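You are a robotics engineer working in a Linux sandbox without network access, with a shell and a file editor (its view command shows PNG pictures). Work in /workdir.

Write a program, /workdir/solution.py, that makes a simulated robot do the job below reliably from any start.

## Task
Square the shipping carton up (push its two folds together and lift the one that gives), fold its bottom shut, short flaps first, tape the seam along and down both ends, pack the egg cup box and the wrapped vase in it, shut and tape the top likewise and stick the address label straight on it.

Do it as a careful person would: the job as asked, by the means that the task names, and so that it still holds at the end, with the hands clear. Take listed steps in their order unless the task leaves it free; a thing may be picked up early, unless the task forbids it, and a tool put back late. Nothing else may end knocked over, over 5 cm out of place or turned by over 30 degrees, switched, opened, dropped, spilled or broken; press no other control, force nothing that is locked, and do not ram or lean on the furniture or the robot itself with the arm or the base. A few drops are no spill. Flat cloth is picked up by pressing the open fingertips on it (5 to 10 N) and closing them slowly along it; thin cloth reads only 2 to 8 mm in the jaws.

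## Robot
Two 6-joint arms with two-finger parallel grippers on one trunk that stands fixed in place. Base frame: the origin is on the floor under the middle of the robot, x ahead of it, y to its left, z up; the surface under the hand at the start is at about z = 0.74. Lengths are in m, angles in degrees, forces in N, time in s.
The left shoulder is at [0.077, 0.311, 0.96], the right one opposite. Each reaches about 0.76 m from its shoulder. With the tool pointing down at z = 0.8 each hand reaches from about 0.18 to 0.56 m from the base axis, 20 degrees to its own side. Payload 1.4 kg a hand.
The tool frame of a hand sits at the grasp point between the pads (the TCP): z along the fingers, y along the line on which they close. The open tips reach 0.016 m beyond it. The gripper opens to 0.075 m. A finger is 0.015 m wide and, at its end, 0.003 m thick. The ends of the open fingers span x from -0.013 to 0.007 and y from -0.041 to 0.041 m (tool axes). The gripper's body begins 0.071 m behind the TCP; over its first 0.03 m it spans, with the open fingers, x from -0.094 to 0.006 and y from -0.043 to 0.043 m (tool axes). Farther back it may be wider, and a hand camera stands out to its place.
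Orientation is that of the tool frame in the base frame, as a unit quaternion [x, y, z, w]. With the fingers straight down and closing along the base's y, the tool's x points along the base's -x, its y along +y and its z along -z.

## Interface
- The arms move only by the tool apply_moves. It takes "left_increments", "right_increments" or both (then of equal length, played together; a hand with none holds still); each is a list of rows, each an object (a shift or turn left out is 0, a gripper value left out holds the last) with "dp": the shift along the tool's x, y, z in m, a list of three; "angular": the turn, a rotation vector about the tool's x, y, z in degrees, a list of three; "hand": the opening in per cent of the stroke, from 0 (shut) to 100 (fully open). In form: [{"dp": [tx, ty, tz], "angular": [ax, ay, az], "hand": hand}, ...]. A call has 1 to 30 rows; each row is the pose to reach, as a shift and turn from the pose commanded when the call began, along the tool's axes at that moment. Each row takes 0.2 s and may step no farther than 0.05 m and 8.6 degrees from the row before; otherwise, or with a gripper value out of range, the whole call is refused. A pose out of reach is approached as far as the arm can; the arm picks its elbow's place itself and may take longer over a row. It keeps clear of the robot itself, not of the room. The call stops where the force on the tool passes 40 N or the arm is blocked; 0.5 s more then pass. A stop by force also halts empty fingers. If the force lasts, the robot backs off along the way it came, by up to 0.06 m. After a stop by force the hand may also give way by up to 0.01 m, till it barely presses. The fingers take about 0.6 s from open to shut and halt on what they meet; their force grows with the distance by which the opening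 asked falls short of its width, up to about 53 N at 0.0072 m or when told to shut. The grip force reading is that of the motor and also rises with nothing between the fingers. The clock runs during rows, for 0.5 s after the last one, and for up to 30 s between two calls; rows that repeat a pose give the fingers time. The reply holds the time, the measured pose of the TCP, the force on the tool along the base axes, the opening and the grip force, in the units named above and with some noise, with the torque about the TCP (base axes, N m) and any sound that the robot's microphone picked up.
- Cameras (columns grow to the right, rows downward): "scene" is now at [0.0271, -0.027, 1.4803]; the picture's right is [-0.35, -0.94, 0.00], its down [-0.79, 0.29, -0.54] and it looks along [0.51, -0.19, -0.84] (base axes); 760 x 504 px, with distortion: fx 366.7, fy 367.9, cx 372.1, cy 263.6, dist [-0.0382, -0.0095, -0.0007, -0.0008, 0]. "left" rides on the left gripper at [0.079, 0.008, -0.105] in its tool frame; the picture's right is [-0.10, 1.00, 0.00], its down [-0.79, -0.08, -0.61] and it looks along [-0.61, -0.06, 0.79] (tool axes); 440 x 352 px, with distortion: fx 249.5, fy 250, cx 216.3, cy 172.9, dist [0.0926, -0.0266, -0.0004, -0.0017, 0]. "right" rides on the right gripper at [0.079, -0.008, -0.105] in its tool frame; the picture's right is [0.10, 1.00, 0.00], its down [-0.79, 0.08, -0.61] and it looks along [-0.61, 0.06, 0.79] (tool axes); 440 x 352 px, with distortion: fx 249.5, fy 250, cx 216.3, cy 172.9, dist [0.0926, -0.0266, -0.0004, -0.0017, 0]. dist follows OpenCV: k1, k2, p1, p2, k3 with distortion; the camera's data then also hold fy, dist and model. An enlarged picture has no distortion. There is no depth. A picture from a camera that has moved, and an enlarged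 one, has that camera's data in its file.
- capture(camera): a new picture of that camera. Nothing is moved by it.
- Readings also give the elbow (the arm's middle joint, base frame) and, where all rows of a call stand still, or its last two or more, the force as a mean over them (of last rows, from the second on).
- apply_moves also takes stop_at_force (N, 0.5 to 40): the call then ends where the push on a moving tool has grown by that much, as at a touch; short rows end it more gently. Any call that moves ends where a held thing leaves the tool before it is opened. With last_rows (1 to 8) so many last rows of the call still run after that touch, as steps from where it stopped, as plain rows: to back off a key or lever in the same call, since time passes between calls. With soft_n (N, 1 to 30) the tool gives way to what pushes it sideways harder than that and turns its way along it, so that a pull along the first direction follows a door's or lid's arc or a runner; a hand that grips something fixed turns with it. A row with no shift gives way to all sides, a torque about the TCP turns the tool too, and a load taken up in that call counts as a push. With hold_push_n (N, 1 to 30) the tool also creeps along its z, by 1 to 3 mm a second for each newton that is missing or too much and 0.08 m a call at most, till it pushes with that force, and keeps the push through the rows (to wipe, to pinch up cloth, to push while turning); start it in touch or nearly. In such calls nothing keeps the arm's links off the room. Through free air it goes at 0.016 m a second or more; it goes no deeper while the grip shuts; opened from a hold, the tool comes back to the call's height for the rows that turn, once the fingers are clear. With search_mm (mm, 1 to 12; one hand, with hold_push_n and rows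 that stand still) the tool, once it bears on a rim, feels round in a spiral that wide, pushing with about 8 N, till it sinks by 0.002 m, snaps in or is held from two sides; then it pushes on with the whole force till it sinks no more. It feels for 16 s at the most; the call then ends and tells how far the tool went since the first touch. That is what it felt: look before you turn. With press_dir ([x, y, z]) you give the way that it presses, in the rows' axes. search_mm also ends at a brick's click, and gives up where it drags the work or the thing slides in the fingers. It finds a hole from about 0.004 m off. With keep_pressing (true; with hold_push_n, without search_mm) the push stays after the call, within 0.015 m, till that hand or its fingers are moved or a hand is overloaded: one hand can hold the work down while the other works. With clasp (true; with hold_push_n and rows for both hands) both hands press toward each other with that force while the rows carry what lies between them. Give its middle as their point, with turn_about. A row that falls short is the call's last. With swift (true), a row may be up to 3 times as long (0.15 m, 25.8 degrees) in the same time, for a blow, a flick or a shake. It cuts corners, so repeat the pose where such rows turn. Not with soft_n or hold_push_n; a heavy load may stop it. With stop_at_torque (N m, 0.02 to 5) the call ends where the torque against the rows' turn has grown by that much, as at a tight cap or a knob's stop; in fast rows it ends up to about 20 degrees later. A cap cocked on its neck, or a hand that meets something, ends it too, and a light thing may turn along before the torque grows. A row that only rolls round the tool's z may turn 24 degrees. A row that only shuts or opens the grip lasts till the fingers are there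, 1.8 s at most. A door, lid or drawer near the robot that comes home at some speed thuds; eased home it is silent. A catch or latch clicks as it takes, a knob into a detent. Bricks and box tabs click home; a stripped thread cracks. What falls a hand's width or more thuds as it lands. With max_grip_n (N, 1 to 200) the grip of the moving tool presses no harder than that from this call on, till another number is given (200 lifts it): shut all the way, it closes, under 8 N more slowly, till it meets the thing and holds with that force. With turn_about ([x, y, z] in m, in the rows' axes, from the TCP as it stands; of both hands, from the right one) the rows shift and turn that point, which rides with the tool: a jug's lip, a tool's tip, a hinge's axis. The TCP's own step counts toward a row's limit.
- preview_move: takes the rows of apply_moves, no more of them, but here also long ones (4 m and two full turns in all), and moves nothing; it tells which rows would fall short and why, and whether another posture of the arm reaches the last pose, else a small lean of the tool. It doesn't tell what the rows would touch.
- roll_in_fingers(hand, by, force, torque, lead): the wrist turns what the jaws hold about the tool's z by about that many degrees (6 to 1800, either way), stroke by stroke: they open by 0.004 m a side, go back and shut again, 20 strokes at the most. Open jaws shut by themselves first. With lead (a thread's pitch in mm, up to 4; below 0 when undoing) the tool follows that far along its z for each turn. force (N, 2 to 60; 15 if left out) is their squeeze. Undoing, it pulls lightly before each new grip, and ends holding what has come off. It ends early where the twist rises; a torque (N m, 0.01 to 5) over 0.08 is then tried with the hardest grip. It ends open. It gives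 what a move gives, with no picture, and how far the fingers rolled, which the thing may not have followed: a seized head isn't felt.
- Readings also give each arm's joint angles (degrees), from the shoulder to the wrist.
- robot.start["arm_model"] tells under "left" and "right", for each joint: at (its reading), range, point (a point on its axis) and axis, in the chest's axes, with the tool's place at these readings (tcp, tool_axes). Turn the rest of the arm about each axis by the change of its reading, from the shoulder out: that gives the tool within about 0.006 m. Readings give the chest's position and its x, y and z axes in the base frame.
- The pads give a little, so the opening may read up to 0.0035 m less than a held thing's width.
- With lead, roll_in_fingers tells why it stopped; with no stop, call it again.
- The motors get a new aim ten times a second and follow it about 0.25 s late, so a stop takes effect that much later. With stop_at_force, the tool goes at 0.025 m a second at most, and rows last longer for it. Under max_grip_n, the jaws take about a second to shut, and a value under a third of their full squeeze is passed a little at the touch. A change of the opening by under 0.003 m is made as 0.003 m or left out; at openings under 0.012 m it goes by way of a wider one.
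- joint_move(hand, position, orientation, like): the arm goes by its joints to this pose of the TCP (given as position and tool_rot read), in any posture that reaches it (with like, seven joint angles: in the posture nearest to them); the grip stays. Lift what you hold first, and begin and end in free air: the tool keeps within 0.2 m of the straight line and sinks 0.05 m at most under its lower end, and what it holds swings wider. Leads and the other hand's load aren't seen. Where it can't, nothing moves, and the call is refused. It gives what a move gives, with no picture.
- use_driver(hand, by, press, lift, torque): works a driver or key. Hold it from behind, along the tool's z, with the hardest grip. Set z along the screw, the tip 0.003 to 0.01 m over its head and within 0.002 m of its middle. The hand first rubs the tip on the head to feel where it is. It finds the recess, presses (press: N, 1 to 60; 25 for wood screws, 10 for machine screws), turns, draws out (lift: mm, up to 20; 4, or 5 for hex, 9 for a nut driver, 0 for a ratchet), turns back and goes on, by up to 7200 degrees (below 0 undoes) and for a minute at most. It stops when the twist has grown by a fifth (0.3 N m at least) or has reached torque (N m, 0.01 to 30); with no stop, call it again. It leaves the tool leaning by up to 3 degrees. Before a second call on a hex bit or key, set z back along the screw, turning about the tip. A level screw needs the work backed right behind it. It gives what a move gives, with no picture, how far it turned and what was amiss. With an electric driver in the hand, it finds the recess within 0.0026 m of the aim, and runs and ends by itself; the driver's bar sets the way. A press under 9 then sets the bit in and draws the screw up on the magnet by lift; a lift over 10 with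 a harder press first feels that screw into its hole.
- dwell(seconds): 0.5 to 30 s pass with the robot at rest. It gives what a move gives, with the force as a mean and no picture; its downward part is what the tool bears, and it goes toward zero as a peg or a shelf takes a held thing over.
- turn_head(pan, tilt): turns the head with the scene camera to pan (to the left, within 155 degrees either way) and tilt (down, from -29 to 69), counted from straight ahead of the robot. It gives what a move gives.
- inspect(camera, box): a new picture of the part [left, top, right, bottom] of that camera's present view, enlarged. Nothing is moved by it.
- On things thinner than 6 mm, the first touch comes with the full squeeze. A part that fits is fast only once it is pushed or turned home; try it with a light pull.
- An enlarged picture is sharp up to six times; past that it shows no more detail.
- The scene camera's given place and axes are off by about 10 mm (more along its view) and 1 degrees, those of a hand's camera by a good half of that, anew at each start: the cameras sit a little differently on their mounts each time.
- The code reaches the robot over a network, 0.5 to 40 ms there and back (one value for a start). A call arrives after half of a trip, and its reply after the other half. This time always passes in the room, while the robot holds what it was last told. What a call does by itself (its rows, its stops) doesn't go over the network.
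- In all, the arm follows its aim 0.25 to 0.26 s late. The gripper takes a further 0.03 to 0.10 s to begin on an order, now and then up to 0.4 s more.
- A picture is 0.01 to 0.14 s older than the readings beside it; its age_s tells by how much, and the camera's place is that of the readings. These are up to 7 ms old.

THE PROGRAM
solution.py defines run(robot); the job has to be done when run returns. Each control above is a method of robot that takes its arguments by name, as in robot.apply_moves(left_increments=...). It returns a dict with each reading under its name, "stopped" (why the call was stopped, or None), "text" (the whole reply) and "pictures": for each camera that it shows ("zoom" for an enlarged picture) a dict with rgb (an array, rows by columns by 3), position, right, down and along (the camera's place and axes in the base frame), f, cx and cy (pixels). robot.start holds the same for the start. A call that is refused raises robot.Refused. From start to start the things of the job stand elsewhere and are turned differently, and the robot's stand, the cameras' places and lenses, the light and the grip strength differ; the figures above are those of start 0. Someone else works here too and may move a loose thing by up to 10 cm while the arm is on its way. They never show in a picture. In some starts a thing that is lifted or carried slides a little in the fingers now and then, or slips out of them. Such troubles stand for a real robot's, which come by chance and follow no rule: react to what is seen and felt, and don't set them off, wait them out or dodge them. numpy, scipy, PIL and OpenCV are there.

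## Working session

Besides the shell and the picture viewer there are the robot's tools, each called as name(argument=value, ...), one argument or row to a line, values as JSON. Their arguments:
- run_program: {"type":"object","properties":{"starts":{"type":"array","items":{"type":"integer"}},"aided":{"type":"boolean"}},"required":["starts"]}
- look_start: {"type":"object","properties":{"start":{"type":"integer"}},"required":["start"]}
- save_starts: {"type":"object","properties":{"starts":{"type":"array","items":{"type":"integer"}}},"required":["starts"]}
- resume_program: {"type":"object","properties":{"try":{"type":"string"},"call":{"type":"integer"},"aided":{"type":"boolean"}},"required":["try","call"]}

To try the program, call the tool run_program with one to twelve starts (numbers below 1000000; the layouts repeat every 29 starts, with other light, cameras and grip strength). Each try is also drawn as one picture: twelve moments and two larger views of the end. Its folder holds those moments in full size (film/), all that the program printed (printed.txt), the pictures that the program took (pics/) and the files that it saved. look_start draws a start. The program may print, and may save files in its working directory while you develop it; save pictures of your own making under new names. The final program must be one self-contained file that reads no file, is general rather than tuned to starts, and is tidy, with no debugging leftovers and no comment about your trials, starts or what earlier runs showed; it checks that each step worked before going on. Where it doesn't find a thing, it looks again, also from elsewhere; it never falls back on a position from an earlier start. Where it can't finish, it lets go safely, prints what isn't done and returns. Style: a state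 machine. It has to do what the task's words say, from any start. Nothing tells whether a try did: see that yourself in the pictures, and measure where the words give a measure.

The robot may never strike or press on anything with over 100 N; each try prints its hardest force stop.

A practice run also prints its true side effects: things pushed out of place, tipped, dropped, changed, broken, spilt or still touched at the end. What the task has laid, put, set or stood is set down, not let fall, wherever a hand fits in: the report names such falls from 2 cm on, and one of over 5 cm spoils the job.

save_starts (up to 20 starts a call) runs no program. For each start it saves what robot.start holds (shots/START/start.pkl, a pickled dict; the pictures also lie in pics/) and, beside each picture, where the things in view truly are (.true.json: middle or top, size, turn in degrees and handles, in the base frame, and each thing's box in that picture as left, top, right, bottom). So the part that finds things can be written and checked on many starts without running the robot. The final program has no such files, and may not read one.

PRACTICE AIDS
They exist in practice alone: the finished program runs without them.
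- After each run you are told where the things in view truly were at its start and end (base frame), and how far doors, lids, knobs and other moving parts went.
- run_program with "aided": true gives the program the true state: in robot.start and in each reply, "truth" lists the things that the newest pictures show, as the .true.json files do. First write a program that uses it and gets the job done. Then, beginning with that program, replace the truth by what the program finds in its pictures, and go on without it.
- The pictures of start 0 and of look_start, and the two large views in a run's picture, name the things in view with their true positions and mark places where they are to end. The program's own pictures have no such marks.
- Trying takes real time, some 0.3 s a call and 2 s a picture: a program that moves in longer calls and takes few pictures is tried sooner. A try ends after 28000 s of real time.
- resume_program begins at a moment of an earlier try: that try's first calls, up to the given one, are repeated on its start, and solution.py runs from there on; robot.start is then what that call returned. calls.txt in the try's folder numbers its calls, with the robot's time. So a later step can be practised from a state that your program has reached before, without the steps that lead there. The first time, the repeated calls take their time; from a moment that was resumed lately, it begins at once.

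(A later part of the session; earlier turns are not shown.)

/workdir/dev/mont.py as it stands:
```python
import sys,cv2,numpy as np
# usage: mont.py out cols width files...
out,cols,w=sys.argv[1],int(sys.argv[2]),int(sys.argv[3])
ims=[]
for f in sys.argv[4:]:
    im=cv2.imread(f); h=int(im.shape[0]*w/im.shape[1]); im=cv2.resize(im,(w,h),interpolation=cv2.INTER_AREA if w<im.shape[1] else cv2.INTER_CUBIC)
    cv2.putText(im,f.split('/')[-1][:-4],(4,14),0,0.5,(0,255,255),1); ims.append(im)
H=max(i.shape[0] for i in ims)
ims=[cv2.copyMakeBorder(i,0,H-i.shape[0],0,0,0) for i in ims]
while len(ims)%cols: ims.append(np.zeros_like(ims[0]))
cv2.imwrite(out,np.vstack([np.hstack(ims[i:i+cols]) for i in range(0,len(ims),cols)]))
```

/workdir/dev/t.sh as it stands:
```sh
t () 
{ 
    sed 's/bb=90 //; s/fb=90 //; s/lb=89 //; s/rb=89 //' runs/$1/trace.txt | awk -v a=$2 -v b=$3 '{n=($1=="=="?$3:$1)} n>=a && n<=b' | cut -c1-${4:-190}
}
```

run_program(
  starts=[11,23,20,18],
  aided=true,
)

```text
start 11: the program ran to its end; ended at 1042 s after 766 calls; force stops 0; side effects: none; picture: runs/128_start11/film.png
truly, at the start (base frame, m): shipping carton middle [0.301, 0.059, 0.742], turned -13.0 degrees; egg cup box middle [0.359, 0.269, 0.763], turned 95.0 degrees; shipping carton inside top [0.29, 0.013, 0.813], turned -13.0 degrees; wrapped vase middle [0.599, 0.219, 0.762], turned -48.0 degrees; address label middle [0.368, -0.273, 0.815], turned -110.0 degrees; shipping carton left bottom flap middle [0.252, -0.016, 0.748], turned to 0.0 degrees (shut 90.0, open 0.0); shipping carton front bottom flap middle [0.28, -0.027, 0.742], turned to 0.0 degrees (shut 90.0, open 0.0); shipping carton left wall middle [0.271, 0.066, 0.748], turned to 2.0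 degrees (shut 90.0, open 0.0); shipping carton back bottom flap middle [0.416, -0.059, 0.751], turned to 0.0 degrees (shut 90.0, open 0.0); shipping carton left top flap middle [0.291, 0.149, 0.748], turned to 0.0 degrees (shut 90.0, open 0.0); shipping carton back wall middle [0.437, 0.027, 0.751], turned to 178.0 degrees (shut 90.0, open 0.0); shipping carton front top flap middle [0.321, 0.146, 0.742], turned to 0.0 degrees (shut 90.0, open 0.0); shipping carton back top flap middle [0.457, 0.113, 0.751], turned to 0.0 degrees (shut 90.0, open 0.0); label feeder middle [0.393, -0.282, 0.777], turned -110.0 degrees
truly, at the end (base frame, m): shipping carton middle [0.478, -0.046, 0.795], turned -162.0 degrees; egg cup box middle [0.45, 0.049, 0.77], turned -161.0 degrees; shipping carton inside top [0.456, 0.023, 0.748], turned -162.0 degrees; wrapped vase middle [0.464, -0.019, 0.769], turned 14.0 degrees; address label middle [0.462, 0.003, 0.85], turned -72.0 degrees; label feeder middle [0.393, -0.282, 0.777], turned -110.0 degrees; shipping carton back wall middle [0.434, 0.091, 0.795], turned to 90.4 degrees (shut 90.0, open 0.0); shipping carton back top flap middle [0.445, 0.057, 0.848], turned to 90.1 degrees (shut 90.0, open 0.0); red tape gun middle [0.623, -0.333, 0.769], turned 65.0 degrees; shipping carton right top flap middle [0.393, 0.003, 0.844], turned to 89.9 degrees (shut 90.0, open 0.0); shipping carton front top flap middle [0.467, -0.012, 0.848], turned to 90.3 degrees (shut 90.0, open 0.0); shipping carton left top flap middle [0.519, 0.042, 0.844], turned to 89.9 degrees (shut 90.0, open 0.0); shipping carton right wall middle [0.359, -0.008, 0.795], turned to 89.6 degrees (shut 90.0, open 0.0); shipping carton back bottom flap middle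 [0.445, 0.057, 0.742], turned to 90.0 degrees (shut 90.0, open 0.0); shipping carton left wall middle [0.553, 0.053, 0.795], turned to 89.6 degrees (shut 90.0, open 0.0); shipping carton right bottom flap middle [0.393, 0.003, 0.745], turned to 89.7 degrees (shut 90.0, open 0.0)
truly, parts that move: shipping carton left bottom flap turns from 90 (shut) to 0 (open) degrees: 0 at the start, 0 to 149.3 on the way, 89.7 at the end; shipping carton front bottom flap turns from 90 (shut) to 0 (open) degrees: 0 at the start, -2.3 to 90.4 on the way, 90 at the end; shipping carton left wall turns from 90 (shut) to 0 (open) degrees: 2 at the start, 2 to 135.1 on the way, 89.6 at the end; shipping carton back bottom flap turns from 90 (shut) to 0 (open) degrees: 0 at the start, -16 to 90.4 on the way, 90 at the end; shipping carton left top flap turns from 90 (shut) to 0 (open) degrees: 0 at the start, -1.8 to 134.9 on the way, 89.9 at the end; shipping carton back wall turns from 90 (shut) to 0 (open) degrees: 178 at the start, 45 to 178 on the way, 90.4 at the end; shipping carton front top flap turns from 90 (shut) to 0 (open) degrees: 0 at the start, -0.7 to 90.4 on the way, 90.3 at the end; shipping carton back top flap turns from 90 (shut) to 0 (open) degrees: 0 at the start, -2.4 to 90.3 on the way, 90.1 at the end
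  ~ 350 heard: snap
  ~ 651 heard: snap, rip
  ~ 657 heard: snap
 SURVEY@0 CLEAR@39 CLEAR@62 DRAW_IN@83 OPEN_UP@126 SQUARE@147 SQUARE@174 STAND_UP@177 FOLD_SHORT@194 FOLD_LONG@228 TAKE_GUN@264 SET_GUN@286 TAPE_UP@304 TAPE_ALONG@313 TAPE_OVER@330 TAPE_DOWN@337 CUT_TAPE@346 CHECK_TAPE@352 LAY_GUN@362 TURN_OVER@378 TURN_OVER@408 FETCH2@412 PACK2@432 FETCH2@445 PACK2@461 FETCH2@474 FOLD_SHORT2@494 FOLD_LONG2@543 TAKE_GUN2@579 SET_GUN2@599 TAPE_UP2@614 TAPE_ALONG2@623 TAPE_OVER2@638 TAPE_DOWN2@645 CUT_TAPE2@653 CHECK_TAPE2@659 LAY_GUN2@669 TAKE_LABEL2@684 STICK_LABEL2@719 RUB_LABEL2@740 TIDY2@758 -> DONE 763 1308s bb=90 bt=90 fb=90 ft=90 lb=89 lt=89 lw=89 rb=89 rt=89 front [0.478, -0.046, 0.795] -162/90
label [ 0. 20. 55.] 1 []

start 23: the program ran to its end; ended at 1094 s after 808 calls; force stops 0; side effects: none; picture: runs/128_start23/film.png
truly, at the start (base frame, m): egg cup box middle [0.703, 0.181, 0.763], turned -89.0 degrees; shipping carton inside top [0.401, 0.167, 0.813], turned -94.0 degrees; wrapped vase middle [0.356, 0.326, 0.762], turned 170.0 degrees; address label middle [0.498, -0.212, 0.815], turned -84.0 degrees; shipping carton back bottom flap middle [0.35, 0.03, 0.751], turned to 0.0 degrees (shut 90.0, open 0.0); shipping carton back wall middle [0.439, 0.024, 0.751], turned to 178.0 degrees (shut 90.0, open 0.0); shipping carton left bottom flap middle [0.365, 0.199, 0.748], turned to 0.0 degrees (shut 90.0, open 0.0); shipping carton front bottom flap middle [0.359, 0.17, 0.742], turned to 0.0 degrees (shut 90.0, open 0.0); shipping carton left wall middle [0.45, 0.194, 0.748], turned to 2.0 degrees (shut 90.0, open 0.0); shipping carton back top flap middle [0.527, 0.018, 0.751], turned to 0.0 degrees (shut 90.0, open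 0.0); shipping carton left top flap middle [0.534, 0.188, 0.748], turned to 0.0 degrees (shut 90.0, open 0.0); shipping carton front top flap middle [0.536, 0.158, 0.742], turned to 0.0 degrees (shut 90.0, open 0.0); label feeder middle [0.523, -0.209, 0.777], turned -84.0 degrees
truly, at the end (base frame, m): shipping carton middle [0.479, -0.046, 0.795], turned -160.0 degrees; egg cup box middle [0.465, -0.016, 0.77], turned -160.0 degrees; shipping carton inside top [0.455, 0.021, 0.748], turned -160.0 degrees; wrapped vase middle [0.445, 0.051, 0.769], turned -159.0 degrees; address label middle [0.459, 0.007, 0.851], turned -70.0 degrees; label feeder middle [0.521, -0.212, 0.777], turned -83.0 degrees; shipping carton back wall middle [0.429, 0.088, 0.795], turned to 90.3 degrees (shut 90.0, open 0.0); shipping carton back top flap middle [0.441, 0.055, 0.848], turned to 90.2 degrees (shut 90.0, open 0.0); shipping carton right top flap middle [0.392, -0.002, 0.844], turned to 89.9 degrees (shut 90.0, open 0.0); shipping carton left top flap middle [0.516, 0.044, 0.844], turned to 89.9 degrees (shut 90.0, open 0.0); shipping carton right wall middle [0.359, -0.014, 0.795], turned to 89.7 degrees (shut 90.0, open 0.0); shipping carton front top flap middle [0.467, -0.013, 0.848], turned to 90.2 degrees (shut 90.0, open 0.0); shipping carton back bottom flap middle [0.441, 0.055, 0.742], turned to 90.0 degrees (shut 90.0, open 0.0); shipping carton left wall middle [0.55, 0.056, 0.795], turned to 89.7 degrees (shut 90.0, open 0.0); shipping carton right bottom flap middle [0.392, -0.002, 0.745], turned to 89.7 degrees (shut 90.0, open 0.0); red tape gun middle [0.702, -0.294, 0.769], turned 101.0 degrees
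truly, parts that move: shipping carton back bottom flap turns from 90 (shut) to 0 (open) degrees: 0 at the start, -14.6 to 90.4 on the way, 90 at the end; shipping carton back wall turns from 90 (shut) to 0 (open) degrees: 178 at the start, 45 to 178 on the way, 90.3 at the end; shipping carton left bottom flap turns from 90 (shut) to 0 (open) degrees: 0 at the start, 0 to 150.5 on the way, 89.7 at the end; shipping carton front bottom flap turns from 90 (shut) to 0 (open) degrees: 0 at the start, -2.8 to 90.4 on the way, 90 at the end; shipping carton left wall turns from 90 (shut) to 0 (open) degrees: 2 at the start, 2 to 135.1 on the way, 89.7 at the end; shipping carton back top flap turns from 90 (shut) to 0 (open) degrees: 0 at the start, -1.2 to 90.4 on the way, 90.2 at the end; shipping carton left top flap turns from 90 (shut) to 0 (open) degrees: 0 at the start, -1.6 to 137.1 on the way, 89.9 at the end; shipping carton front top flap turns from 90 (shut) to 0 (open) degrees: 0 at the start, -1.3 to 90.3 on the way, 90.2 at the end
  ~ 383 heard: snap
  ! 433 the right wrist leant on something, up to 7 N
  ! 434 the right wrist leant on something, up to 16 N
Trouble while trying to pick up a ware: the move was stopped: stopped in row 6 (left hand): the held thing left the tool; the commanded pose is now the measured one.
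  ! 520 the left forearm leant on something, up to 4 N
  ~ 695 heard: snap, rip
  ~ 700 heard: snap, rip
  ~ 707 heard: snap
 SURVEY@0 CLEAR@39 CLEAR@62 CLEAR@82 DRAW_IN@104 OPEN_UP@120 SQUARE@141 SQUARE@170 STAND_UP@173 FOLD_SHORT@187 FOLD_LONG@210 TAKE_GUN@245 TAKE_GUN@261 TAKE_GUN@298 SET_GUN@321 TAPE_UP@337 TAPE_ALONG@347 TAPE_OVER@362 TAPE_DOWN@370 CUT_TAPE@379 CHECK_TAPE@385 LAY_GUN@395 TURN_OVER@408 TURN_OVER@437 FETCH2@441 FETCH2@462 PACK2@482 FETCH2@495 PACK2@509 FETCH2@524 FOLD_SHORT2@539 FOLD_LONG2@585 TAKE_GUN2@621 SET_GUN2@642 TAPE_UP2@658 TAPE_ALONG2@667 TAPE_OVER2@682 TAPE_DOWN2@690 CUT_TAPE2@697 CHECK_TAPE2@702 LAY_GUN2@712 TAKE_LABEL2@726 STICK_LABEL2@761 RUB_LABEL2@782 TIDY2@800 -> DONE 805 1366s bb=90 bt=90 fb=90 ft=90 lb=89 lt=89 lw=89 rb=89 rt=89 front [0.479, -0.046, 0.795] -160/90
label [ 1. 15. 56.] 0 []

start 20: the program ran to its end; ended at 1123 s after 811 calls; force stops 0; side effects: none; picture: runs/128_start20/film.png
truly, at the start (base frame, m): egg cup box middle [0.542, 0.18, 0.763], turned -159.0 degrees; shipping carton inside top [0.429, -0.027, 0.813], turned -101.0 degrees; wrapped vase middle [0.675, 0.145, 0.762], turned -114.0 degrees; address label middle [0.356, -0.326, 0.815], turned -106.0 degrees; shipping carton back bottom flap middle [0.362, -0.157, 0.751], turned to 0.0 degrees (shut 90.0, open 0.0); label feeder middle [0.381, -0.333, 0.777], turned -106.0 degrees; shipping carton back wall middle [0.45, -0.173, 0.751], turned to 178.0 degrees (shut 90.0, open 0.0); shipping carton front bottom flap middle [0.388, -0.019, 0.742], turned to 0.0 degrees (shut 90.0, open 0.0); shipping carton left bottom flap middle [0.398, 0.009, 0.748], turned to 0.0 degrees (shut 90.0, open 0.0); shipping carton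 back top flap middle [0.537, -0.19, 0.751], turned to 0.0 degrees (shut 90.0, open 0.0); shipping carton left wall middle [0.481, -0.006, 0.748], turned to 2.0 degrees (shut 90.0, open 0.0); shipping carton front top flap middle [0.563, -0.052, 0.742], turned to 0.0 degrees (shut 90.0, open 0.0); shipping carton left top flap middle [0.565, -0.022, 0.748], turned to 0.0 degrees (shut 90.0, open 0.0)
truly, at the end (base frame, m): shipping carton middle [0.476, -0.047, 0.795], turned -162.0 degrees; egg cup box middle [0.447, 0.047, 0.77], turned -161.0 degrees; wrapped vase middle [0.467, -0.018, 0.769], turned 17.0 degrees; address label middle [0.463, 0.004, 0.85], turned -73.0 degrees; label feeder middle [0.381, -0.333, 0.777], turned -106.0 degrees; shipping carton back wall middle [0.431, 0.09, 0.795], turned to 90.4 degrees (shut 90.0, open 0.0); shipping carton back top flap middle [0.442, 0.056, 0.848], turned to 90.1 degrees (shut 90.0, open 0.0); shipping carton right top flap middle [0.39, 0.001, 0.844], turned to 89.9 degrees (shut 90.0, open 0.0); shipping carton left top flap middle [0.516, 0.041, 0.844], turned to 89.9 degrees (shut 90.0, open 0.0); shipping carton front top flap middle [0.465, -0.013, 0.848], turned to 90.2 degrees (shut 90.0, open 0.0); shipping carton right wall middle [0.356, -0.01, 0.795], turned to 89.6 degrees (shut 90.0, open 0.0); shipping carton left wall middle [0.55, 0.053, 0.795], turned to 89.6 degrees (shut 90.0, open 0.0); shipping carton right bottom flap middle [0.39, 0.001, 0.745], turned to 89.7 degrees (shut 90.0, open 0.0)
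truly, parts that move: shipping carton back bottom flap turns from 90 (shut) to 0 (open) degrees: 0 at the start, -16.5 to 90.4 on the way, 90 at the end; shipping carton back wall turns from 90 (shut) to 0 (open) degrees: 178 at the start, 45 to 178 on the way, 90.4 at the end; shipping carton front bottom flap turns from 90 (shut) to 0 (open) degrees: 0 at the start, -1.5 to 90.3 on the way, 90 at the end; shipping carton left bottom flap turns from 90 (shut) to 0 (open) degrees: 0 at the start, 0 to 149.8 on the way, 89.7 at the end; shipping carton back top flap turns from 90 (shut) to 0 (open) degrees: 0 at the start, -1.4 to 90.4 on the way, 90.1 at the end; shipping carton left wall turns from 90 (shut) to 0 (open) degrees: 2 at the start, 2 to 135.1 on the way, 89.6 at the end; shipping carton front top flap turns from 90 (shut) to 0 (open) degrees: 0 at the start, -0.3 to 90.3 on the way, 90.2 at the end; shipping carton left top flap turns from 90 (shut) to 0 (open) degrees: 0 at the start, -1.4 to 134.9 on the way, 89.9 at the end
  ~ 405 heard: snap
  ~ 669 heard: snap, rip
  ~ 675 heard: snap
 SURVEY@0 CLEAR@39 CLEAR@60 CLEAR@82 DRAW_IN@106 OPEN_UP@134 SQUARE@155 SQUARE@182 STAND_UP@185 FOLD_SHORT@204 FOLD_LONG@240 TAKE_GUN@278 TAKE_GUN@291 TAKE_GUN@306 TAKE_GUN@320 SET_GUN@342 TAPE_UP@356 TAPE_ALONG@366 TAPE_OVER@383 TAPE_DOWN@392 CUT_TAPE@401 CHECK_TAPE@407 LAY_GUN@417 TURN_OVER@430 TURN_OVER@459 FETCH2@463 PACK2@478 FETCH2@491 PACK2@506 FETCH2@518 FOLD_SHORT2@524 FOLD_LONG2@558 TAKE_GUN2@595 SET_GUN2@617 TAPE_UP2@631 TAPE_ALONG2@640 TAPE_OVER2@655 TAPE_DOWN2@663 CUT_TAPE2@671 CHECK_TAPE2@677 LAY_GUN2@687 TAKE_LABEL2@703 STICK_LABEL2@741 RUB_LABEL2@762 TIDY2@778 TIDY2@791 TIDY2@803 -> DONE 808 1379s bb=90 bt=90 fb=90 ft=90 lb=89 lt=89 lw=89 rb=89 rt=89 front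 [0.476, -0.047, 0.795] -162/90
label [-4. 20. 55.] -1 []

start 18: the program ran to its end; ended at 699 s after 483 calls; force stops 0; side effects: none; picture: runs/128_start18/film.png
truly, at the start (base frame, m): egg cup box middle [0.458, 0.146, 0.763], turned -177.0 degrees; shipping carton inside top [0.424, 0.025, 0.813], turned 176.0 degrees; wrapped vase middle [0.613, 0.173, 0.762], turned 83.0 degrees; address label middle [0.385, -0.326, 0.815], turned -94.0 degrees; shipping carton back top flap middle [0.275, -0.101, 0.751], turned to 0.0 degrees (shut 90.0, open 0.0); shipping carton back wall middle [0.281, -0.013, 0.751], turned to 178.0 degrees (shut 90.0, open 0.0); shipping carton front top flap middle [0.414, -0.111, 0.742], turned to 0.0 degrees (shut 90.0, open 0.0); shipping carton left top flap middle [0.445, -0.109, 0.748], turned to 0.0 degrees (shut 90.0, open 0.0); shipping carton left wall middle [0.45, -0.024, 0.748], turned to 2.0 degrees (shut 90.0, open 0.0); label feeder middle [0.411, -0.327, 0.777], turned -94.0 degrees; shipping carton back bottom flap middle [0.287, 0.076, 0.751], turned to 0.0 degrees (shut 90.0, open 0.0); shipping carton right bottom flap middle [0.257, 0.074, 0.744], turned to -0.0 degrees (shut 90.0, open 0.0); shipping carton front bottom flap middle [0.426, 0.066, 0.742], turned to 0.0 degrees (shut 90.0, open 0.0); shipping carton left bottom flap middle [0.456, 0.06, 0.748], turned to 0.0 degrees (shut 90.0, open 0.0)
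truly, at the end (base frame, m): shipping carton middle [0.403, -0.068, 0.864], turned -25.0 degrees; egg cup box middle [0.316, 0.583, 0.763], turned -141.0 degrees; shipping carton inside top [0.433, -0.003, 0.911], turned -25.0 degrees; wrapped vase middle [0.424, 0.492, 0.762], turned 40.0 degrees; address label middle [0.385, -0.326, 0.815], turned -94.0 degrees; label feeder middle [0.411, -0.327, 0.777], turned -94.0 degrees; shipping carton front bottom flap middle [0.415, -0.042, 0.939], turned to 53.0 degrees (shut 90.0, open 0.0); shipping carton left wall middle [0.344, 0.039, 0.864], turned to 87.6 degrees (shut 90.0, open 0.0); shipping carton left bottom flap middle [0.376, 0.023, 0.914], turned to 88.6 degrees (shut 90.0, open 0.0); red tape gun middle [0.6, -0.388, 0.769], turned 102.0 degrees; shipping carton back bottom flap middle [0.457, 0.034, 0.939], turned to 53.0 degrees (shut 90.0, open 0.0); shipping carton back wall middle [0.469, 0.059, 0.864], turned to 92.4 degrees (shut 90.0, open 0.0); shipping carton front top flap middle [0.403, -0.067, 0.775], turned to 1.4 degrees (shut 90.0, open 0.0); shipping carton right bottom flap middle [0.496, -0.031, 0.913], turned to 90.6 degrees (shut 90.0, open 0.0); shipping carton left top flap middle [0.344, 0.039, 0.779], turned to 0.0 degrees (shut 90.0, open 0.0); shipping carton right wall middle [0.528, -0.048, 0.864], turned to 87.6 degrees (shut 90.0, open 0.0)
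truly, parts that move: shipping carton back top flap turns from 90 (shut) to 0 (open) degrees: 0 at the start, -1.6 to 2.7 on the way, 0.6 at the end; shipping carton back wall turns from 90 (shut) to 0 (open) degrees: 178 at the start, 45 to 178 on the way, 92.4 at the end; shipping carton front top flap turns from 90 (shut) to 0 (open) degrees: 0 at the start, 0 to 3.5 on the way, 1.4 at the end; shipping carton left top flap turns from 90 (shut) to 0 (open) degrees: 0 at the start, 0 to 0 on the way, 0 at the end; shipping carton left wall turns from 90 (shut) to 0 (open) degrees: 2 at the start, 2 to 135 on the way, 87.6 at the end; shipping carton back bottom flap turns from 90 (shut) to 0 (open) degrees: 0 at the start, -15.3 to 90.3 on the way, 53 at the end; shipping carton right bottom flap turns from 90 (shut) to 0 (open) degrees: -0 at the start, -0.1 to 149.5 on the way, 90.6 at the end; shipping carton front bottom flap turns from 90 (shut) to 0 (open) degrees: 0 at the start, -0.2 to 90.3 on the way, 53 at the end
Trouble while trying to move the wares out of the way: the egg cup box is not in the hand.
Trouble while trying to move the wares out of the way: the move was stopped: stopped in row 6 (left hand): the held thing left the tool; the commanded pose is now the measured one.
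Trouble while trying to move the wares out of the way: the wrapped vase is not in the hand.
Trouble while trying to take the tape gun: the move was stopped: stopped in row 1 (right hand): the held thing left the tool; the commanded pose is now the measured one.
  ~ 431 heard: thud
Trouble while trying to take the tape gun: the move was stopped: stopped in row 9 (right hand): the held thing left the tool; the commanded pose is now the measured one.
 SURVEY@0 CLEAR@39 CLEAR@62 CLEAR@87 CLEAR@109 CLEAR@116 DRAW_IN@141 OPEN_UP@197 SQUARE@218 SQUARE@243 STAND_UP@246 FOLD_SHORT@262 FOLD_LONG@285 TAKE_GUN@319 TAKE_GUN@353 TAKE_GUN@380 TAKE_GUN@413 TAKE_GUN@439 TAKE_GUN@454 TAKE_GUN@468 -> TAKE_GUN 481 746s bb=53 fb=53 lb=88 lw=87 rb=90 front [0.403, -0.068, 0.864] -25/90
```

```bash
cd /workdir; python3 dev/mont.py tmp/c.png 3 600 runs/128_start{11,23,20}/s*_end.png runs/128_start{11,23,20}/s*_CHECK_TAPE.png; . dev/t.sh; t 128_start18 319 482 150 | grep -v "look_at_gun\|measure_gun\|leave_handle"
```

```text
== TAKE_GUN 319
322 find_gun ([0.646, -0.404], -110) err [4.0, -1.0] 0.5
324 lift_gun:1828 | r [0.579,-0.484,0.829] d[-6,0,-2] r1 F[-2,1,1] w75.0
326 lift_gun:1830 | r [0.608,-0.494,0.763] d[-5,-1,0] r1 F[-4,0,1] w75.0
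327 lift_gun:1831 | r [0.637,-0.504,0.8] d[2,-3,4] r1 F[-3,2,1] w75.0
328 lift_gun:1831 | r [0.637,-0.503,0.799] d[2,-2,3] r1 F[-2,1,1] w75.0
329 lift_gun:1831 | r [0.635,-0.502,0.796] d[0,-1,0] r0 F[1,0,1] w75.0
330 lift_gun:1832 | r [0.615,-0.493,0.749] d[-2,2,0] r1 F[-4,2,0] w75.0
331 lift_gun:1832 | r [0.627,-0.497,0.749] d[-1,1,1] r0 F[-4,1,1] w75.0
332 lift_gun:1833 | r [0.635,-0.5,0.742] d[-2,2,0] r0 F[-3,1,1] w75.0
333 lift_gun:1834 | r [0.64,-0.502,0.742] d[3,0,1] r0 F[2,-3,5] w41.5
334 lift_gun:1836 | r [0.648,-0.505,0.765] d[2,0,0] r0 F[2,-2,5] w34.8
335 lift_gun:1843 | r [0.623,-0.496,0.83] d[1,0,-6] r0 F[4,-2,-5] w21.7
336 lift_gun:1849 | r [0.583,-0.481,0.913] d[3,1,-2] r0 F[4,0,-4] w21.7
337 lift_gun:1850 | r [0.46,-0.27,1.152] d[0,0,2] r1 F[2,-1,-4] w21.7
338 gun_in_hand False [ 0.098 -0.014  9.047]true out 0.095 deep -0.011 swing 10
339 gun_in_hand False [ 0.1   -0.013  8.983]true out 0.095 deep -0.011 swing 9
340 lay_gun:1879 | r [0.589,-0.491,0.894] d[1,1,0] r1 F[-3,2,-4] w21.7
341 lay_gun:1881 | r [0.613,-0.502,0.829] d[-3,-1,0] r1 F[-3,2,-5] w21.7
342 lay_gun:1882 | r [0.617,-0.504,0.831] d[1,-2,2] r1 F[-2,1,-4] w21.7
343 lay_gun:1882 | r [0.618,-0.503,0.832] d[2,-1,2] r1 F[-1,1,-3] w21.7
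344 lay_gun:1882 | r [0.618,-0.503,0.831] d[2,-1,2] r1 F[-2,1,-4] w21.7
345 lay_gun:1883 | r [0.617,-0.501,0.81] d[1,0,4] r0 F[-1,0,-3] w21.7
346 lay_gun:1886 | r [0.608,-0.499,0.789] d[-8,3,-10] r2 F[0,0,-1] w21.7
347 lay_gun:1887 | r [0.608,-0.499,0.789] d[-8,3,-10] r2 F[-1,0,0] w22.1
348 lay_gun:1888 | r [0.631,-0.506,0.767] d[-4,2,2] r1 F[-5,2,3] w22.3
== TAKE_GUN 353
356 find_gun ([0.65, -0.408], -111) err [4.0, -1.0] -0.1
358 lift_gun:1828 | r [0.582,-0.485,0.83] d[-4,1,-1] r1 F[-2,1,0] w74.8
360 lift_gun:1830 | r [0.611,-0.495,0.763] d[-4,1,0] r1 F[-3,1,-1] w74.8
361 lift_gun:1831 | r [0.64,-0.508,0.802] d[4,-2,6] r1 F[-5,2,0] w74.8
362 lift_gun:1831 | r [0.64,-0.506,0.798] d[3,-1,2] r1 F[-1,1,1] w74.8
363 lift_gun:1831 | r [0.637,-0.505,0.797] d[0,0,1] r0 F[1,1,1] w74.8
364 lift_gun:1832 | r [0.614,-0.496,0.745] d[-5,3,-4] r1 F[-4,2,0] w74.8
365 lift_gun:1832 | r [0.624,-0.5,0.754] d[4,-2,5] r1 F[-3,1,1] w74.8
366 lift_gun:1832 | r [0.628,-0.501,0.747] d[-1,1,-1] r0 F[-4,1,0] w74.8
367 lift_gun:1833 | r [0.635,-0.504,0.742] d[-3,1,0] r0 F[-4,2,1] w74.8
368 lift_gun:1834 | r [0.642,-0.507,0.742] d[4,-1,1] r1 F[3,0,3] w42.1
369 lift_gun:1836 | r [0.649,-0.51,0.766] d[2,-1,1] r1 F[2,-1,4] w34.7
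370 lift_gun:1843 | r [0.626,-0.499,0.841] d[2,1,5] r1 F[1,0,-1] w29.1
371 lift_gun:1849 | r [0.63,-0.498,0.854] d[0,0,0] r0 F[0,0,0] w0.0
372 recover:2204 | l [0.326,0.36,0.998] d[0,0,0] r0 F[0,0,0] w0.0 | r [0.63,-0.498,0.854] d[0,0,0] r0 F[0,0,0] w0.0
373 recover:2209 | l [0.315,0.365,1.036] d[1,3,1] r1 F[1,-1,-1] w0.0
374 recover:2209 | r [0.621,-0.495,0.89] d[2,-1,0] r0 F[4,-2,0] w0.0
375 recover:2209 | r [0.612,-0.49,0.974] d[3,0,-4] r0 F[0,-1,0] w0.0
376 recover:2209 | l [0.33,0.36,0.999] d[0,0,-1] r1 F[0,1,0] w0.0 | r [0.327,-0.36,1.001] d[-3,0,1] r1 F[1,-2,1] w0.0
== TAKE_GUN 380
383 find_gun ([0.678, -0.437], -124) err [5.0, -1.0] 0.1
385 lift_gun:1828 | r [0.595,-0.497,0.828] d[-4,2,-3] r2 F[-3,2,-1] w75.0
387 lift_gun:1830 | r [0.624,-0.513,0.762] d[0,2,-1] r0 F[-3,2,0] w75.0
388 lift_gun:1832 | r [0.627,-0.517,0.751] d[-1,1,2] r1 F[-4,2,1] w75.0
389 lift_gun:1832 | r [0.637,-0.524,0.75] d[0,0,2] r0 F[-4,2,0] w75.0
390 lift_gun:1833 | r [0.643,-0.529,0.743] d[-1,0,1] r0 F[-4,3,0] w75.0
391 lift_gun:1834 | r [0.649,-0.533,0.743] d[5,-4,2] r1 F[4,-2,4] w41.4
392 lift_gun:1836 | r [0.655,-0.539,0.768] d[2,-4,3] r1 F[2,0,5] w33.6
393 lift_gun:1843 | r [0.631,-0.523,0.827] d[-1,-2,-8] r1 F[3,-2,-5] w21.7
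394 lift_gun:1849 | r [0.597,-0.499,0.913] d[2,-4,-3] r0 F[2,-2,-4] w21.7
396 lift_gun:1850 | r [0.461,-0.271,1.15] d[1,-1,0] r0 F[0,-1,-3] w21.7
397 gun_in_hand False [ 0.099 -0.013 10.214]true out 0.095 deep -0.011 swing 11
398 gun_in_hand False [ 0.099 -0.013 10.157]true out 0.096 deep -0.011 swing 11
400 lay_gun:1879 | r [0.601,-0.506,0.892] d[1,1,-2] r1 F[-4,1,-6] w21.7
401 lay_gun:1881 | r [0.623,-0.52,0.826] d[-3,4,-3] r1 F[-4,2,-4] w21.7
402 lay_gun:1882 | r [0.63,-0.526,0.836] d[4,-2,6] r1 F[-3,1,-3] w21.7
403 lay_gun:1882 | r [0.628,-0.525,0.832] d[2,-1,3] r1 F[0,1,-3] w21.7
404 lay_gun:1882 | r [0.626,-0.524,0.831] d[1,0,1] r0 F[1,0,-3] w21.7
405 lay_gun:1883 | r [0.625,-0.523,0.807] d[0,1,0] r0 F[1,0,-3] w21.7
406 lay_gun:1886 | r [0.619,-0.524,0.791] d[-7,0,-8] r2 F[0,0,-1] w21.7
407 lay_gun:1887 | r [0.619,-0.524,0.791] d[-7,0,-8] r2 F[-2,0,0] w22.1
408 lay_gun:1888 | r [0.637,-0.534,0.77] d[-5,1,5] r1 F[-4,0,2] w22.3
== TAKE_GUN 413
416 find_gun ([0.676, -0.44], -122) err [4.0, -2.0] 0.5
418 lift_gun:1828 | r [0.594,-0.503,0.828] d[-4,0,-3] r1 F[-3,1,0] w75.0
420 lift_gun:1830 | r [0.62,-0.516,0.76] d[-3,3,-3] r1 F[-3,2,0] w75.0
421 lift_gun:1831 | r [0.649,-0.534,0.804] d[6,-2,8] r1 F[-4,1,1] w75.0
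422 lift_gun:1831 | r [0.642,-0.531,0.795] d[-2,1,-1] r1 F[0,-1,1] w75.0
423 lift_gun:1832 | r [0.622,-0.521,0.746] d[-5,1,-3] r1 F[-3,2,0] w75.0
424 lift_gun:1832 | r [0.628,-0.523,0.752] d[1,-2,3] r1 F[-2,0,0] w75.0
425 lift_gun:1832 | r [0.637,-0.527,0.748] d[1,0,0] r0 F[-4,2,1] w75.0
426 lift_gun:1833 | r [0.644,-0.53,0.742] d[0,2,0] r1 F[-5,2,1] w75.0
427 lift_gun:1834 | r [0.65,-0.534,0.742] d[6,-2,1] r1 F[2,-1,5] w41.3
428 lift_gun:1836 | r [0.656,-0.539,0.768] d[4,-2,2] r1 F[0,-1,6] w33.9
429 lift_gun:1843 | r [0.631,-0.524,0.83] d[0,0,-5] r1 F[3,-2,-5] w21.7
430 lift_gun:1849 | r [0.594,-0.503,0.913] d[1,-3,-3] r1 F[3,-2,-4] w21.7
431 lift_gun:1850 | r [0.588,-0.4,1.048] d[0,0,0] r0 F[3,-1,1] w0.0 ~thud
432 recover:2204 | l [0.33,0.358,0.994] d[0,0,0] r0 F[0,0,0] w0.0 | r [0.588,-0.4,1.048] d[0,0,-1] r0 F[0,0,-1] w0.0
433 recover:2209 | l [0.32,0.361,1.031] d[1,1,1] r1 F[0,0,0] w0.0
434 recover:2209 | r [0.573,-0.399,1.078] d[2,2,-1] r1 F[0,1,-1] w0.0
435 recover:2209 | l [0.329,0.36,1.004] d[-1,0,4] r1 F[0,0,1] w0.0 | r [0.33,-0.359,1.003] d[0,1,3] r2 F[1,0,1] w0.0
== TAKE_GUN 439
442 find_gun ([0.714, -0.405], -49) err [4.0, -3.0] 0.5
444 drag_gun:1775 | r [0.691,-0.44,0.871] d[-5,1,-3] r2 F[-4,0,0] w0.0
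446 drag_gun:1777 | r [0.724,-0.448,0.824] d[1,-3,5] r1 F[-6,1,0] w0.0
447 drag_gun:1778 | r [0.713,-0.445,0.835] d[0,-2,4] r0 F[-3,2,0] w0.0
448 drag_gun:1778 | r [0.713,-0.444,0.83] d[0,-1,-1] r0 F[0,0,0] w0.0
449 drag_gun:1779 | r [0.736,-0.447,0.795] d[0,0,1] r0 F[-2,-1,4] w0.0
450 drag_gun:1781 | r [0.672,-0.432,0.795] d[9,3,1] r2 F[3,-1,3] w0.0
451 drag_gun:1783 | r [0.629,-0.427,0.864] d[0,4,-10] r1 F[3,0,0] w0.0
452 drag_gun:1784 | r [0.331,-0.361,1.003] d[1,-1,3] r2 F[1,-1,0] w0.0
== TAKE_GUN 454
457 find_gun ([0.66, -0.383], -59) err [3.0, -1.0] 0.1
459 drag_gun:1775 | r [0.636,-0.416,0.868] d[-7,3,-6] r2 F[-2,0,-1] w0.0
461 drag_gun:1777 | r [0.668,-0.422,0.817] d[-2,1,-2] r1 F[-2,1,0] w0.0
462 drag_gun:1778 | r [0.66,-0.421,0.832] d[0,0,1] r0 F[-3,1,0] w0.0
463 drag_gun:1779 | r [0.68,-0.426,0.795] d[-2,-1,1] r0 F[-4,1,3] w0.0
464 drag_gun:1781 | r [0.615,-0.415,0.795] d[5,-1,1] r1 F[3,0,2] w0.0
465 drag_gun:1783 | r [0.58,-0.41,0.879] d[5,1,5] r1 F[2,-1,0] w0.0
466 drag_gun:1784 | r [0.331,-0.359,1.005] d[1,1,5] r2 F[0,0,1] w0.0
== TAKE_GUN 468
471 find_gun ([0.609, -0.366], -74) err [3.0, -1.0] 0.9
473 drag_gun:1775 | r [0.586,-0.4,0.867] d[-8,2,-7] r2 F[-2,1,-2] w0.0
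475 drag_gun:1777 | r [0.617,-0.406,0.817] d[-4,-1,-2] r1 F[-4,1,0] w0.0
476 drag_gun:1778 | r [0.611,-0.405,0.833] d[1,-1,2] r1 F[-3,0,1] w0.0
477 drag_gun:1779 | r [0.633,-0.408,0.794] d[0,-2,0] r1 F[-3,-1,4] w0.0
478 drag_gun:1781 | r [0.606,-0.404,0.795] d[6,-1,1] r1 F[4,-1,2] w0.0
479 drag_gun:1783 | r [0.57,-0.399,0.877] d[5,0,3] r1 F[3,0,0] w0.0
480 drag_gun:1784 | r [0.332,-0.359,1.003] d[2,1,3] r2 F[1,-1,1] w0.0
```

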